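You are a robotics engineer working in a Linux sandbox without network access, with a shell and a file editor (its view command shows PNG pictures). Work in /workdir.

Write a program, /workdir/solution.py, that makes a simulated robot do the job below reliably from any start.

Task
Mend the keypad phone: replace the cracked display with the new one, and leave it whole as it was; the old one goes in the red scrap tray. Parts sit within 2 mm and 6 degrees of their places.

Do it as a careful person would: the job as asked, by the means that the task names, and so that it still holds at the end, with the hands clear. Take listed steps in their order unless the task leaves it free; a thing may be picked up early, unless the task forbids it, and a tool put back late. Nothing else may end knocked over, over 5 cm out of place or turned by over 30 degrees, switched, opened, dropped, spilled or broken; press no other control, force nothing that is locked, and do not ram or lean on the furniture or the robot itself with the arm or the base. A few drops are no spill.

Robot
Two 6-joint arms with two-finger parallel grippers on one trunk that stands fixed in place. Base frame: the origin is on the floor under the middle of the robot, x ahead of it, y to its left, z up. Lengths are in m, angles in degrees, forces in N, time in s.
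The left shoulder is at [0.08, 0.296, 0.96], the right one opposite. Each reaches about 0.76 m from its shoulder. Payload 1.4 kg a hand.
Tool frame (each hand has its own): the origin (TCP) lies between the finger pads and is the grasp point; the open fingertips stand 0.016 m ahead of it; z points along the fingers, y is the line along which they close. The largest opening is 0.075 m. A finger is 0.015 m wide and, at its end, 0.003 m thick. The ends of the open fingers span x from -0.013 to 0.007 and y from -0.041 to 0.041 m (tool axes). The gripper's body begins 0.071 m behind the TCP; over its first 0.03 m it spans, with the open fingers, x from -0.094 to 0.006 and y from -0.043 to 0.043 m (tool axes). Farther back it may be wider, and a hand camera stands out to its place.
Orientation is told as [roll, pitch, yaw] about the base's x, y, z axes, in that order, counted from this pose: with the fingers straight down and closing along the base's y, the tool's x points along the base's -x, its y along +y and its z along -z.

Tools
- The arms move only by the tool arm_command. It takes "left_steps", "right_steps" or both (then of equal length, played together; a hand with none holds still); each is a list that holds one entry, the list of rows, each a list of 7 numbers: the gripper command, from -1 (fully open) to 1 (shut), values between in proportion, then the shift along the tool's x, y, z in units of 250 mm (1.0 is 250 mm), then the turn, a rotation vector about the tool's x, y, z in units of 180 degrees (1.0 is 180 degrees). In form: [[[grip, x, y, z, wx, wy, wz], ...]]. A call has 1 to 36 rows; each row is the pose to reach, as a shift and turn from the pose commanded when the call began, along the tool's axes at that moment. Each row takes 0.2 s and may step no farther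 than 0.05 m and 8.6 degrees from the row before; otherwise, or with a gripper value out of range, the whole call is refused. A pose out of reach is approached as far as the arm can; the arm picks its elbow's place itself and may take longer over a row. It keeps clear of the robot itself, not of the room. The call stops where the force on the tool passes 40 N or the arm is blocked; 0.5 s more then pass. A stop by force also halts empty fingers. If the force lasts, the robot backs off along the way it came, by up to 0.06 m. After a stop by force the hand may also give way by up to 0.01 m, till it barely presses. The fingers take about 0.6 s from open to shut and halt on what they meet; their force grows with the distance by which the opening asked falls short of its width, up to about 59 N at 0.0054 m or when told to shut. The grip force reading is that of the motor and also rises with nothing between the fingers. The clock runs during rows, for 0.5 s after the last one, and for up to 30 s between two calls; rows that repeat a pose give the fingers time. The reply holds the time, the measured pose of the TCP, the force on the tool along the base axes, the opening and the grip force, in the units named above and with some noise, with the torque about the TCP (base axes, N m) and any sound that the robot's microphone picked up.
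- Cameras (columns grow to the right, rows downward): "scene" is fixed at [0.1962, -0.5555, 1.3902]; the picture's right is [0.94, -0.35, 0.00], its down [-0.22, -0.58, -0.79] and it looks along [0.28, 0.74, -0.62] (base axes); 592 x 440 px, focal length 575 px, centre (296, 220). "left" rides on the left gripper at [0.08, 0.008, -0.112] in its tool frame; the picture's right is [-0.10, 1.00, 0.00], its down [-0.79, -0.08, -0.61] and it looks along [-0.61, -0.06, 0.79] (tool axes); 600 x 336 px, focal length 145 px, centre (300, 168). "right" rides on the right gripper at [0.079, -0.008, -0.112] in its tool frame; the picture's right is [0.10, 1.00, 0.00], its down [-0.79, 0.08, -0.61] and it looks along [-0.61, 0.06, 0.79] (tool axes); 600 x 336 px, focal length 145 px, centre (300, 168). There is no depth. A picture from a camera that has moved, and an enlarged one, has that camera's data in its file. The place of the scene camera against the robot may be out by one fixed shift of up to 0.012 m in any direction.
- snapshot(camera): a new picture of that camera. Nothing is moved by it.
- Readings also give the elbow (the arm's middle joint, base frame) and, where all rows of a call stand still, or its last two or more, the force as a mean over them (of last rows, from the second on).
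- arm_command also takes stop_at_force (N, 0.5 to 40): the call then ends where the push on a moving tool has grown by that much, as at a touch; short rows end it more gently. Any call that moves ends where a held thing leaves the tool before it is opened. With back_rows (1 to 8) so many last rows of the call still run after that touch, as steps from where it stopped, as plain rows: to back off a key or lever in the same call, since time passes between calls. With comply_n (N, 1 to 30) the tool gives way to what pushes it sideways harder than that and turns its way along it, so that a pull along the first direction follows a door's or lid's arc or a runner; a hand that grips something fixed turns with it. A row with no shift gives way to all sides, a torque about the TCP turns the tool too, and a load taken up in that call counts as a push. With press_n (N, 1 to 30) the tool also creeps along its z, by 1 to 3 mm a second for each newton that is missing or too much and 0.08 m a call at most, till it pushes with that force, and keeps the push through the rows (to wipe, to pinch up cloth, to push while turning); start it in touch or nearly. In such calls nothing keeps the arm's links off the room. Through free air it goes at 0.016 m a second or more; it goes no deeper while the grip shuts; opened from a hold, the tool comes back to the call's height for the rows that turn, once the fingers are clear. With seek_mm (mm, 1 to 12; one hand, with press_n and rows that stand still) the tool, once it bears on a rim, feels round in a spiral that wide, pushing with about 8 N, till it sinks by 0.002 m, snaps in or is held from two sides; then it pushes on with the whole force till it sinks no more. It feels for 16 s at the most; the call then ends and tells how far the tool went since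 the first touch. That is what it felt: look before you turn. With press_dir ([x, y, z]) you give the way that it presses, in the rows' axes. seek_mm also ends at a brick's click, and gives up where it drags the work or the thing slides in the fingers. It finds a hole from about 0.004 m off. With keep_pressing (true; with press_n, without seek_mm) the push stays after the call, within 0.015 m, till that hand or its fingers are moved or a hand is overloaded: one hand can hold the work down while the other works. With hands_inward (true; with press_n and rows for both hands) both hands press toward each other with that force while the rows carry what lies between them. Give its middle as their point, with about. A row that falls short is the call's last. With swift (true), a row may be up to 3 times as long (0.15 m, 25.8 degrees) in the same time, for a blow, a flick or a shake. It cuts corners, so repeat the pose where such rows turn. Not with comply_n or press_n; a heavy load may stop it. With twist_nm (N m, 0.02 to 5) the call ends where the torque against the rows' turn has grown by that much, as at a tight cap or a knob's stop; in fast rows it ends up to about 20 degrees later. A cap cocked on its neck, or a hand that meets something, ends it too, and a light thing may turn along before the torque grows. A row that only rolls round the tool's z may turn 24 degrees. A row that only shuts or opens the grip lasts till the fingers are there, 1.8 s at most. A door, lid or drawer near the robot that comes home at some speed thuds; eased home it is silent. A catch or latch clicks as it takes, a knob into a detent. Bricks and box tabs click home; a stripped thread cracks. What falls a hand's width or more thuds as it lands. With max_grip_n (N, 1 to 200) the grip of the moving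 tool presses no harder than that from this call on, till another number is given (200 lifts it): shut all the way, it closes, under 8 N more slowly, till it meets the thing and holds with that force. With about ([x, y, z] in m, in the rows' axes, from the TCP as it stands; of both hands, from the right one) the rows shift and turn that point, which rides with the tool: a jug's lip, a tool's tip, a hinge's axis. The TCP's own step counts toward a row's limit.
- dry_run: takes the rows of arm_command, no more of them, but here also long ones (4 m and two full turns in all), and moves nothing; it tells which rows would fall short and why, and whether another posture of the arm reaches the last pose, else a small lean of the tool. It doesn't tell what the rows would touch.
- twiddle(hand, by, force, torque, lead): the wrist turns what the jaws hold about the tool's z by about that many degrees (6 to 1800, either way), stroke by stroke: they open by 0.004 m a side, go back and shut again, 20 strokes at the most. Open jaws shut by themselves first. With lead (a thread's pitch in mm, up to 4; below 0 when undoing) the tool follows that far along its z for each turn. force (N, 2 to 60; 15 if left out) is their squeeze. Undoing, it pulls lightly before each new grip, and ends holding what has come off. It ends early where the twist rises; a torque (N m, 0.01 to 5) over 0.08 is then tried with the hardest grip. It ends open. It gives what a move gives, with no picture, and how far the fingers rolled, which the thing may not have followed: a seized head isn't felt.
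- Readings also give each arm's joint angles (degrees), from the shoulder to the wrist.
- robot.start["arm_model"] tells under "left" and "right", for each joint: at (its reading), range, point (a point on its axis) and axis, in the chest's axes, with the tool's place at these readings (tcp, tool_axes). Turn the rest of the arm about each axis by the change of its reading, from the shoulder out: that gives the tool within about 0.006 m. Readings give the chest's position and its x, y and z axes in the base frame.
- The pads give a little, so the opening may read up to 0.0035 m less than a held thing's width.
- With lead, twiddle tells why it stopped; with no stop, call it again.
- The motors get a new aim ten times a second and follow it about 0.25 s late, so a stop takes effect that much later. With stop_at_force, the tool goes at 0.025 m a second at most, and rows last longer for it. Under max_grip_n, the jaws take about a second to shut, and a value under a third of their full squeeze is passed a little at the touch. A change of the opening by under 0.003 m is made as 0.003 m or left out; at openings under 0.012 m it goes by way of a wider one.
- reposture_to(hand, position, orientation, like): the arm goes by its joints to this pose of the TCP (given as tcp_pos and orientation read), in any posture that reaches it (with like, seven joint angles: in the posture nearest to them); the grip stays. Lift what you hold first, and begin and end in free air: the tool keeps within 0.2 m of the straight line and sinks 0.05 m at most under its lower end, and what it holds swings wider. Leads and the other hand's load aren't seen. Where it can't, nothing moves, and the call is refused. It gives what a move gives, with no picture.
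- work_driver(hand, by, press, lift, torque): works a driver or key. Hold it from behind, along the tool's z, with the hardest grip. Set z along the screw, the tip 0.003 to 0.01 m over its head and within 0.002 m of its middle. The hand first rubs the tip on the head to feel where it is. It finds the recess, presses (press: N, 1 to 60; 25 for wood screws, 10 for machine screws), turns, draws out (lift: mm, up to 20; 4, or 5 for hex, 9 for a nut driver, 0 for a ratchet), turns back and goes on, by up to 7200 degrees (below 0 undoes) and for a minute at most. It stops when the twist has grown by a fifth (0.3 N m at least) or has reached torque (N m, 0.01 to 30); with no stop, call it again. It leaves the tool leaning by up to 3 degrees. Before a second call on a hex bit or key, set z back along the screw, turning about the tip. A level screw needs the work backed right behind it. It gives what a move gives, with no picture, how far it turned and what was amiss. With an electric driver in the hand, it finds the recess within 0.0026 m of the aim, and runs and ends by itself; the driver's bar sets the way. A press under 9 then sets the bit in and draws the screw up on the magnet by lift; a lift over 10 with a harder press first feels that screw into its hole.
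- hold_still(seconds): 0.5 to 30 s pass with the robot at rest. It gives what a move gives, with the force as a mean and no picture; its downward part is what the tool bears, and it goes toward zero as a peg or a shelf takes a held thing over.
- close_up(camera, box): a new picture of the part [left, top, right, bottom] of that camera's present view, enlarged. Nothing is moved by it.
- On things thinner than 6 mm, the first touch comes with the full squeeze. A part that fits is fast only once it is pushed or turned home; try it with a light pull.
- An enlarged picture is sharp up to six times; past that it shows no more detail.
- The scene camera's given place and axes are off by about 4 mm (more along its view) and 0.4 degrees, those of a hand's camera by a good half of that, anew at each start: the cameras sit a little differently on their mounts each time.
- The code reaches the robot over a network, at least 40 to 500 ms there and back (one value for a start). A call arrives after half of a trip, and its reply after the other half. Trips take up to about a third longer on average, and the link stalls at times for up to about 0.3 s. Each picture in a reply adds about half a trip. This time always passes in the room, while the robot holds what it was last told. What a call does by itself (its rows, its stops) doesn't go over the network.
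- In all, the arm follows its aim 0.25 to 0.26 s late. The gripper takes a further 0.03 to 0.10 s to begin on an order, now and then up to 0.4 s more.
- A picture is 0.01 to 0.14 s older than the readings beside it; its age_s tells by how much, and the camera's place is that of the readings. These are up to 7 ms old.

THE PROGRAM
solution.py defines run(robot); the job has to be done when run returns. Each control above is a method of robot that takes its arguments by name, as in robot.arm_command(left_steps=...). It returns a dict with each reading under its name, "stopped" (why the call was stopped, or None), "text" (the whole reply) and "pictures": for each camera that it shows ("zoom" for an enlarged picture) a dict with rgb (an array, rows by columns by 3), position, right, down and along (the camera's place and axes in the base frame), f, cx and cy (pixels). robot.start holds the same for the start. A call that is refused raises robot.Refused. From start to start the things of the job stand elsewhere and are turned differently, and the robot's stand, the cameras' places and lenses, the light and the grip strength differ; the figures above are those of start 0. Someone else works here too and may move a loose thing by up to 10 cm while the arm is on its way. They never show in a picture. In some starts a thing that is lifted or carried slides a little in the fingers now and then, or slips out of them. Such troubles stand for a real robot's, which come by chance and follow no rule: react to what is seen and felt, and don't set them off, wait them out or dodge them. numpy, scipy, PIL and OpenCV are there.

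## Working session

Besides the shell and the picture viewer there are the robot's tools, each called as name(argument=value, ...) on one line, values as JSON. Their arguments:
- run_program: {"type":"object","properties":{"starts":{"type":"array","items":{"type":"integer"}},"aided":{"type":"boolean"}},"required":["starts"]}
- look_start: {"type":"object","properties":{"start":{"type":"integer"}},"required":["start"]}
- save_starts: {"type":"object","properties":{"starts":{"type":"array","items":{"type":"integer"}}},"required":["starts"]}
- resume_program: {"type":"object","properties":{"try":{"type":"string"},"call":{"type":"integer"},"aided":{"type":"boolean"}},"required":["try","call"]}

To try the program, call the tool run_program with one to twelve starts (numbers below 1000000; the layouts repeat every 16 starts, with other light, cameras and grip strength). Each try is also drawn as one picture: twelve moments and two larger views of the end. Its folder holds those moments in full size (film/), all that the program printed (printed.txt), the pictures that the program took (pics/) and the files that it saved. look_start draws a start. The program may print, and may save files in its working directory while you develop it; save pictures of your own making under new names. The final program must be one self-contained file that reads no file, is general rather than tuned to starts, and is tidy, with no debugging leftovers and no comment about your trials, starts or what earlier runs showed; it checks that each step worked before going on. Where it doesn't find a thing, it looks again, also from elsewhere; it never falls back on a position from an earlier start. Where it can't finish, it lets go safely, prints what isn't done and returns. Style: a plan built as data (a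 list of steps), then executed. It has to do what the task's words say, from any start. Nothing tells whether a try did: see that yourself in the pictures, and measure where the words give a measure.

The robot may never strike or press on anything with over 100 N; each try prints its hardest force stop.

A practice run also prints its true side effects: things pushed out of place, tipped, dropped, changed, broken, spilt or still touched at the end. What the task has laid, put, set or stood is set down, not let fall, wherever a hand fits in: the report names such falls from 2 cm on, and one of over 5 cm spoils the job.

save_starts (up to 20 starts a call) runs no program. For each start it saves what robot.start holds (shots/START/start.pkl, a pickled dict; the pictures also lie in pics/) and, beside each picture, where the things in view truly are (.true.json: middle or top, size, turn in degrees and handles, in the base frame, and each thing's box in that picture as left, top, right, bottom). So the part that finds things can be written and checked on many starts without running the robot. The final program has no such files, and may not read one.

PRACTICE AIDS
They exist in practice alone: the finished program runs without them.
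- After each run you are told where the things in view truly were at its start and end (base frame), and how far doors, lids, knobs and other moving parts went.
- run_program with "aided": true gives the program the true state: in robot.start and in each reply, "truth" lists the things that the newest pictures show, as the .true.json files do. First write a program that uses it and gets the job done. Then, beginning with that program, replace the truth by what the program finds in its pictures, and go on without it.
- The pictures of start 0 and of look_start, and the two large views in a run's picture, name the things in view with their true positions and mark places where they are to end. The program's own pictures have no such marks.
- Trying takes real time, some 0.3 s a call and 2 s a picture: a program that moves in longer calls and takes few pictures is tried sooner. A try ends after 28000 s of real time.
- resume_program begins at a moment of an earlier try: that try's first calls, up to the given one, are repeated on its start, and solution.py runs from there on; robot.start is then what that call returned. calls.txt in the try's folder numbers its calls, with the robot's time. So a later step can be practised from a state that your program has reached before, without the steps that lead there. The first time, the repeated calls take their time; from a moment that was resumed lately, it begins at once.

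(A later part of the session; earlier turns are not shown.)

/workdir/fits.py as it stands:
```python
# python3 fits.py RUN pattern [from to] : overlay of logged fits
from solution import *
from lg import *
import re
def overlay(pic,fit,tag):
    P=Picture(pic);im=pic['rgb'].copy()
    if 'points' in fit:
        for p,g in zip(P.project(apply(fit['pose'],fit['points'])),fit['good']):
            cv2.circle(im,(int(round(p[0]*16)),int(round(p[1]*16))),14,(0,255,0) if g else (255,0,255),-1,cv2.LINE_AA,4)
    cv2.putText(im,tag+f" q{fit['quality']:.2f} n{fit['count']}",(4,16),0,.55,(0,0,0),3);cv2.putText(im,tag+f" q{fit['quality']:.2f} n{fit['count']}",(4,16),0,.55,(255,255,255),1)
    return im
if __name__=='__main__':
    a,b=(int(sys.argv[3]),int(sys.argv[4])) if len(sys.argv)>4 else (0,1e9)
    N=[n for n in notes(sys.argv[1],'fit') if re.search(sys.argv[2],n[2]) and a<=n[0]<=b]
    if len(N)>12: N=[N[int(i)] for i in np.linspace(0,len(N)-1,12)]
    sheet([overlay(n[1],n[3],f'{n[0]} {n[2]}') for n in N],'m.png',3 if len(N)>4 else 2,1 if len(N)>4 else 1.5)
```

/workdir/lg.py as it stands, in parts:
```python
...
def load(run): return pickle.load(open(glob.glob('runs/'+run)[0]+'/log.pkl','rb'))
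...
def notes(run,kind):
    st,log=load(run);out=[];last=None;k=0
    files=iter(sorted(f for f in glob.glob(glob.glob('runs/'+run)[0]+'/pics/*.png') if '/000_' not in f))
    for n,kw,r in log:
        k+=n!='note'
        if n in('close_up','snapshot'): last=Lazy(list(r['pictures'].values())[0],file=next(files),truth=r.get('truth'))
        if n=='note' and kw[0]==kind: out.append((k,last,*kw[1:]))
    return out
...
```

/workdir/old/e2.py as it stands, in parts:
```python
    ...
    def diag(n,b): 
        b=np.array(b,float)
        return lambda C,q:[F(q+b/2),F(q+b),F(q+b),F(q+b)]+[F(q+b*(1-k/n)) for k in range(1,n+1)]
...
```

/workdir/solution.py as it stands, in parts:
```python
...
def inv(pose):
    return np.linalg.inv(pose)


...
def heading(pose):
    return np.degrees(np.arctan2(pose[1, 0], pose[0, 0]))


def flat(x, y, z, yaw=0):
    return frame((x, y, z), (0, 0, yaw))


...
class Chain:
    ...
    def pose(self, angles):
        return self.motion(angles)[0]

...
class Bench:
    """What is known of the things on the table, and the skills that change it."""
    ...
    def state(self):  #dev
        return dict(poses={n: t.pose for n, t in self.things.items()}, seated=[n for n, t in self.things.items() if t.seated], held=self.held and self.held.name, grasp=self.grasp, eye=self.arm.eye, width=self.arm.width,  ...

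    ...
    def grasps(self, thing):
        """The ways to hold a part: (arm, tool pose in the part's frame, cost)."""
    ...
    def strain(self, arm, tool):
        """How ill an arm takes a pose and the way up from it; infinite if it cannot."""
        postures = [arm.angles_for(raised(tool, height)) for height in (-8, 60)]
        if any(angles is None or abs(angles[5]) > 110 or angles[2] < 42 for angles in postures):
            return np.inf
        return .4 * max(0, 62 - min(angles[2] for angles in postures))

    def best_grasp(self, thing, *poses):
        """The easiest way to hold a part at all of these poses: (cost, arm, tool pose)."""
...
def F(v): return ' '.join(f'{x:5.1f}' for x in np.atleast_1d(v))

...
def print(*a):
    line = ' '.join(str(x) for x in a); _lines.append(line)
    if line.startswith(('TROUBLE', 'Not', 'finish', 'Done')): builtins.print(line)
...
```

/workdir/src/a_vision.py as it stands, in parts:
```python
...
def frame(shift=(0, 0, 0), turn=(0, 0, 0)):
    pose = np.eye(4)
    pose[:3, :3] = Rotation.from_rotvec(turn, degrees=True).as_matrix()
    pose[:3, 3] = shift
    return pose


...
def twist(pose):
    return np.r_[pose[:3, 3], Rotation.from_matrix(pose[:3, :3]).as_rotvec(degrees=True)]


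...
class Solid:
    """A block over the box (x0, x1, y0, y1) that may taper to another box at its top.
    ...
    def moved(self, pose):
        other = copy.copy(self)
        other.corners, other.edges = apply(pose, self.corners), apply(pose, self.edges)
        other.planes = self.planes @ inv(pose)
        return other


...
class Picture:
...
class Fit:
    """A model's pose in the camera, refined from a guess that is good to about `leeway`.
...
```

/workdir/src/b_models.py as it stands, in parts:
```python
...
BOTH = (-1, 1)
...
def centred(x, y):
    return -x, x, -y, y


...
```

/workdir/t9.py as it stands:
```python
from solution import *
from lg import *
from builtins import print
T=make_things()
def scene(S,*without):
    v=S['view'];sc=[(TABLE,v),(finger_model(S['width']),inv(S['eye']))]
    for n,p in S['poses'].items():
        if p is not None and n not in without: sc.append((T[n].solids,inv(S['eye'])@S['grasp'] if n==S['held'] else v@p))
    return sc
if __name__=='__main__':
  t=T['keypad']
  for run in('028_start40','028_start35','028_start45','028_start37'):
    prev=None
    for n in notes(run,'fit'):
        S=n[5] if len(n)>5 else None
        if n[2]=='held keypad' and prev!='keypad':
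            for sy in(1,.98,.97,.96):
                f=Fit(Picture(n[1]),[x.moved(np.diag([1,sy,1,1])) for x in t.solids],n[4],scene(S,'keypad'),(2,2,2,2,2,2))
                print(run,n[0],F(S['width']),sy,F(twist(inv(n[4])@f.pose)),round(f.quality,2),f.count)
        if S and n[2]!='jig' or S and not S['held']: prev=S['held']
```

View /workdir/m.png

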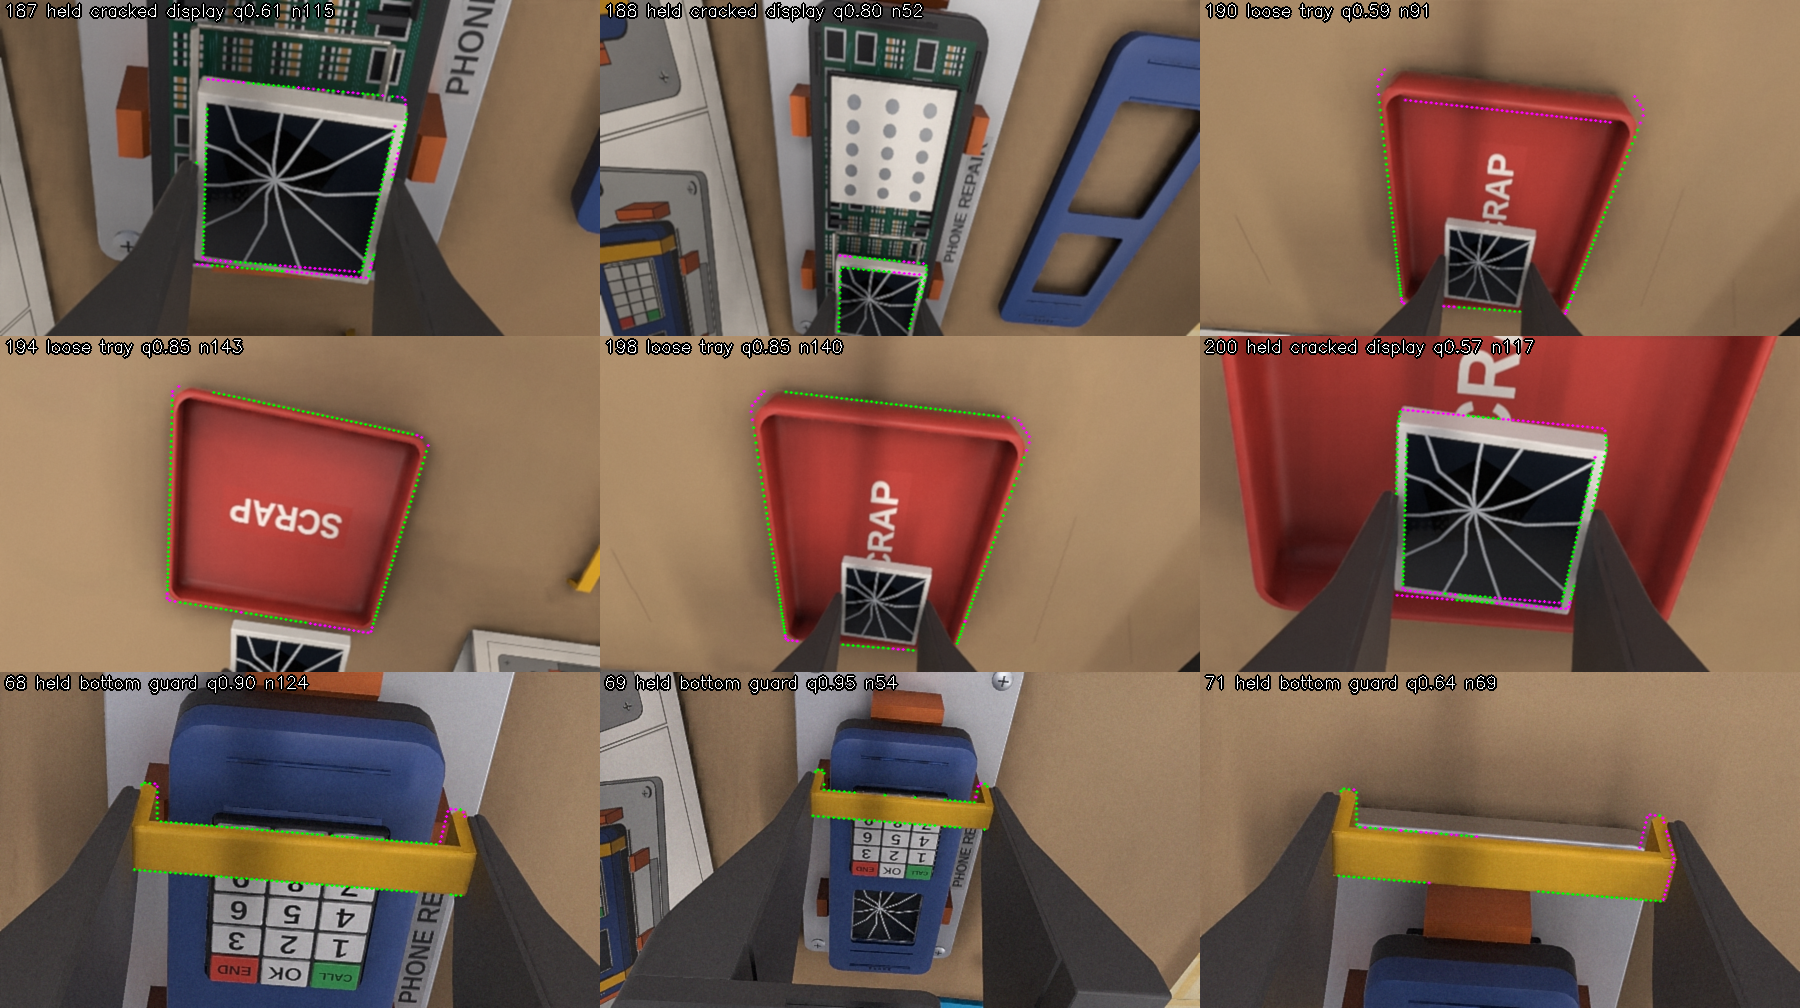

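```bash
cd /workdir
cat > tp.py <<'E'
from solution import *
import solution,pickle,json,glob,sys
from builtins import print
class R:
    def __init__(s,st): s.start=st
def bench_for(n):
    st=pickle.load(open(f'shots/{n}/start.pkl','rb'))
    th={}
    for f in glob.glob(f'shots/{n}/pics/*.true.json'):
        for t in json.load(open(f))['things']: th[t['name']]=t
    c=np.array(th['keypad phone body']['centre'])*1000
    J=flat(c[0],c[1],740,-90)
    b=Bench(R(st))
    for a in b.arms: a.state[12:16]=np.r_[inv(J)[:3,3],heading(inv(J))]
    def P(name,z):
        t=th[name];return inv(J)@flat(t['centre'][0]*1000,t['centre'][1]*1000,740+z,t['yaw'])
    b.things['tray'].pose=flat(300,20,0)
    if 'new display' not in th: return None,c
    b.things['new display'].pose=P('new display',13);b.things['board'].pose=P('display rest board',0)
    return b,c
if __name__=='__main__':
  for n in range(16):
    b,c=bench_for(n)
    if b is None: print(n,'no display');continue
    T=b.things;o=[]
    for name in('top guard','bottom guard','cover','keypad','retainer','cracked display'):
        k=[]
        for arm in b.arms:
            k.append(min(cost-3*(a is not b.arm)+b.strain(a,T[name].seat@tool) for a,tool,cost in b.grasps(T[name]) if a is arm))
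        o.append('%3.0f/%3.0f'%tuple(k))
    nd=T['new display']
    print(n,c[:2],*o,'| nd',F(nd.pose[:2,3]),F(heading(nd.pose)),F(b.best_grasp(nd,nd.pose)[0]),F(b.best_grasp(nd,nd.pose,nd.seat)[0]),'tray',F(b.best_grasp(nd,nd.seat,flat(300,20,4))[0]),F(b.best_grasp(nd,flat(300,20,4))[0]))
E
time python3 tp.py
```

```text
0 [500. 135.]   0/inf   2/inf   0/inf   0/inf   0/inf   0/inf | nd -154.0 -22.0  -9.0   0.0   0.0 tray   inf   3.0
1 [400.  85.]   0/ 18   0/  6   0/ 21   0/ 16   0/ 26   0/ 26 | nd -60.0 -109.0  10.0   0.0   0.0 tray  29.3   3.0
2 [400.  85.]   0/ 18   0/  6   0/ 21   0/ 16   0/ 26   0/ 26 | nd -137.0 -122.0  22.0   0.0   0.0 tray  29.3   3.0
3 [400.  35.]   0/ 12   4/  0   0/ 10   1/  5   0/ 16   0/ 16 | nd -198.0 -126.0  21.0   0.0   0.0 tray  18.5   3.0
4 [500.  35.]   2/inf  20/ 16  25/ 37  30/ 33  15/inf  15/inf | nd -180.0   9.0 -29.0   0.0  17.7 tray   inf   3.0
5 [450. -15.]   5/ 13  16/  1  18/ 11  24/  6  12/ 16  12/ 16 | nd -229.0 -62.0  -1.0   0.0  12.2 tray  19.4   3.0
6 [500. 135.]   0/inf   2/inf   0/inf   0/inf   0/inf   0/inf | nd -116.0 -98.0 -12.0   0.0   0.0 tray   inf   3.0
7 [400.  35.]   0/ 12   4/  0   0/ 10   1/  5   0/ 16   0/ 16 | nd -212.0  -6.0   1.0   0.0   0.0 tray  18.5   3.0
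8 [450.  85.]   0/inf   5/ 12   0/ 33   2/ 28   0/ 37   0/ 37 | nd -102.0 -106.0  20.0   0.0   0.0 tray  40.1   3.0
9 [400.  35.]   0/ 12   4/  0   0/ 10   1/  5   0/ 16   0/ 16 | nd -214.0 -20.0  36.0   0.0   0.0 tray  18.5   3.0
10 [500. 135.]   0/inf   2/inf   0/inf   0/inf   0/inf   0/inf | nd -118.0 -112.0  -5.0   0.0   0.0 tray   inf   3.0
11 [450.  35.]   0/ 19  11/  7   6/ 22  12/ 17   2/ 27   2/ 27 | nd -152.0 -106.0   1.0   0.0   2.3 tray  30.0   3.0
12 [550. 135.]   5/inf  13/inf  11/inf  16/inf   6/inf   6/inf | nd -239.0 -12.0   4.0   0.9   9.0 tray   inf  21.0
13 [450. -65.]  10/  8 inf/  0  29/  2  34/  0  24/  5  24/  5 | nd -183.0 -44.0  -1.0   0.0  23.9 tray   8.1   3.0
14 [400.  85.]   0/ 18   0/  6   0/ 21   0/ 16   0/ 26   0/ 26 | nd -161.0 -92.0 -15.0   0.0   0.0 tray  29.2   3.0
15 [450. -15.]   5/ 13  16/  1  18/ 11  24/  6  12/ 16  12/ 16 | nd -120.0 -106.0 -27.0   0.0  12.2 tray  19.4   3.0
real	0m25.294s
user	0m25.412s
sys	0m0.056s
```

```bash
cd /workdir; cat > t10.py <<'E'
from t9 import *
from builtins import print
def guard(bx=4.45,bev=0,top=13.8,bar=11.6,inner=26.3,outer=28.95,lx=4.5,z0=0):
    s=[Solid(centred(bx,outer),bar,top-bev,'yellow')]+[Solid((-lx,lx,s*inner,s*outer),z0,bar,'yellow') for s in BOTH]
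    if bev: s+=[Solid(centred(bx,outer),top-bev,top,'yellow',top=centred(bx-bev,outer-bev))]
    return s
H=[];Z=[]
for run in('028_start40','028_start35','028_start45','028_start37','027_start2'):
    prev=None
    for n in notes(run,'fit'):
        S=n[5] if len(n)>5 else None
        if n[2].startswith('held') and 'guard' in n[2] and prev!=S['held']: H.append((Picture(n[1]),n[4],scene(S,S['held']),run,n[0]))
        if n[2].startswith(('on phone','loose')) and 'guard' in n[2] and n[3]['quality']>.8 and n[2][0]=='o': Z.append((Picture(n[1]),S['view']@T[n[2][9:]].seat,scene(S,n[2][9:]),run,n[0]))
        if S and n[2]!='jig' or S and not S['held']: prev=S['held']
print(len(H),len(Z))
def ev(**k):
    o=[]
    for D in(H,Z):
        r=[]
        for P,g,sc,run,i in D:
            f=Fit(P,guard(**k),g,sc,(2,2,2,2,4,2));t=twist(inv(g)@f.pose);sg=np.sign(inv(g)[0,3]);t[[0,4]]*=sg
            r.append(np.r_[t[[0,2,4]],f.quality*10])
        o+=[F(np.median(r,0)),'sd',F(np.std(r,0)[:3]),'|']
    print(k,*o)
ev();ev(bev=.4);ev(bev=.7);ev(bar=11.8);ev(z0=.5);ev(z0=-.5);ev(outer=29.05);ev(inner=26.2);ev(bx=4.5,outer=29,inner=26.2,bar=11.7,top=13.7);ev(lx=4.2)
E
timeout 550 python3 t10.py
```

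```text
Traceback (most recent call last):
  File "/workdir/t10.py", line 12, in <module>
    if n[2].startswith('held') and 'guard' in n[2] and prev!=S['held']: H.append((Picture(n[1]),n[4],scene(S,S['held']),run,n[0]))
                                                             ~^^^^^^^^
TypeError: 'NoneType' object is not subscriptable
```

```bash
cd /workdir; sed -i "s/,'027_start2'//" t10.py; timeout 550 python3 t10.py
```

```text
14 4
{}   0.5  -0.2  -2.8   8.8 sd   0.3   0.3   0.6 |   0.2   0.3   0.0   9.8 sd   0.0   0.3   0.7 |
{'bev': 0.4}   0.3   0.8  -0.1   9.3 sd   0.3   0.4   0.6 |   0.2   0.8   0.6   9.9 sd   0.1   0.4   0.5 |
{'bev': 0.7}   0.3   1.3   1.6   9.6 sd   0.3   0.5   1.0 |  -0.0   1.1   2.1   9.9 sd   0.1   0.4   0.4 |
{'bar': 11.8}   0.4   0.1  -1.3   8.9 sd   0.4   0.4   0.7 |   0.2   0.3  -0.3   9.9 sd   0.1   0.4   0.5 |
{'z0': 0.5}   0.2  -0.5  -2.3   9.2 sd   0.3   0.5   0.5 |   0.3   0.3  -0.6   9.8 sd   0.0   0.4   0.5 |
{'z0': -0.5}   0.4  -0.1  -2.8   8.6 sd   0.4   0.4   0.6 |   0.3   0.3  -0.3   9.8 sd   0.1   0.4   0.6 |
{'outer': 29.05}   0.3  -0.3  -2.5   8.7 sd   0.3   0.4   0.6 |  -0.0   0.0   0.3   9.8 sd   0.0   0.3   0.2 |
{'inner': 26.2}   0.4  -0.1  -2.7   8.6 sd   0.4   0.4   0.8 |   0.2   0.3  -0.1   9.8 sd   0.1   0.4   0.7 |
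{'bx': 4.5, 'outer': 29, 'inner': 26.2, 'bar': 11.7, 'top': 13.7}   0.3  -0.2  -2.1   8.7 sd   0.5   0.4   0.8 |   0.1   0.2   0.3   9.8 sd   0.0   0.3   0.6 |
{'lx': 4.2}   0.5  -0.1  -2.5   9.0 sd   0.4   0.4   0.6 |   0.4   0.3  -1.4   9.9 sd   0.1   0.4   0.4 |
```

```bash
cd /workdir; sed -i '$d' t10.py; cat >> t10.py <<'E'
ev(bev=.4,outer=29.1,top=14,z0=.4,bar=12);ev(bev=.4,outer=29.1,top=14.2,z0=.6,bar=12.2,inner=26.3);ev(bev=.3,outer=29.1,top=14.1,z0=.5,bar=12.1,bx=4.5);ev(bev=.4,outer=29.,top=14.4,z0=.9,bar=12.4,bx=4.5)
from fits import overlay
R=[]
for run in('028_start40','028_start35','028_start45'):
    for n in notes(run,'fit'):
        if n[2]=='on phone retainer' : R.append((Picture(n[1]),n[5]['view']@T['retainer'].seat,scene(n[5],'retainer')))
for sx,sy,dz in((1,1,0),(1.01,1.01,0),(1.01,1.01,.2),(1,1.01,0),(1.015,1.01,0)):
    print(sx,sy,dz,*[F(twist(inv(g)@(f:=Fit(P,[s.moved(frame((0,0,dz))@np.diag([sx,sy,1,1])) for s in T['retainer'].solids],g,sc,(2,2,2,2,2,2))).pose))+' q%.2f |'%f.quality for P,g,sc in R])
E
timeout 550 python3 t10.py
```

```text
14 4
{'bev': 0.4, 'outer': 29.1, 'top': 14, 'z0': 0.4, 'bar': 12}   0.4   0.8   1.2   9.5 sd   0.4   0.4   0.9 |  -0.3   0.1   1.9   9.9 sd   0.1   0.4   0.5 |
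{'bev': 0.4, 'outer': 29.1, 'top': 14.2, 'z0': 0.6, 'bar': 12.2, 'inner': 26.3}   0.4   0.6   1.2   9.4 sd   0.4   0.3   0.9 |  -0.3  -0.0   1.8   9.9 sd   0.1   0.4   0.4 |
{'bev': 0.3, 'outer': 29.1, 'top': 14.1, 'z0': 0.5, 'bar': 12.1, 'bx': 4.5}   0.3   0.2  -0.4   9.4 sd   0.3   0.3   0.7 |  -0.1  -0.2   0.4   9.8 sd   0.1   0.4   0.6 |
{'bev': 0.4, 'outer': 29.0, 'top': 14.4, 'z0': 0.9, 'bar': 12.4, 'bx': 4.5}   0.6   0.5   0.2   9.5 sd   0.4   0.3   1.0 |   0.1   0.0   1.0   9.9 sd   0.1   0.4   0.5 |
1 1 0  -0.8   0.1   1.3  -0.1   0.2   0.4 q0.95 |  -0.6   0.1   1.2  -0.1   0.2  -0.0 q0.94 |
1.01 1.01 0  -0.2   0.1   0.2  -0.1   0.4   0.5 q0.96 |  -0.1   0.0   0.1  -0.0   0.3  -0.0 q0.92 |
1.01 1.01 0.2  -0.2   0.1   0.0  -0.0   0.4   0.5 q0.96 |  -0.1   0.0  -0.1   0.0   0.4  -0.0 q0.94 |
1 1.01 0  -0.2   0.1   0.3  -0.1  -0.2   0.5 q0.93 |  -0.1   0.0   0.2  -0.1  -0.2   0.0 q0.91 |
1.015 1.01 0  -0.1   0.1   0.2  -0.0   0.6   0.4 q0.97 |   0.0   0.0   0.1  -0.0   0.2  -0.0 q0.94 |
```

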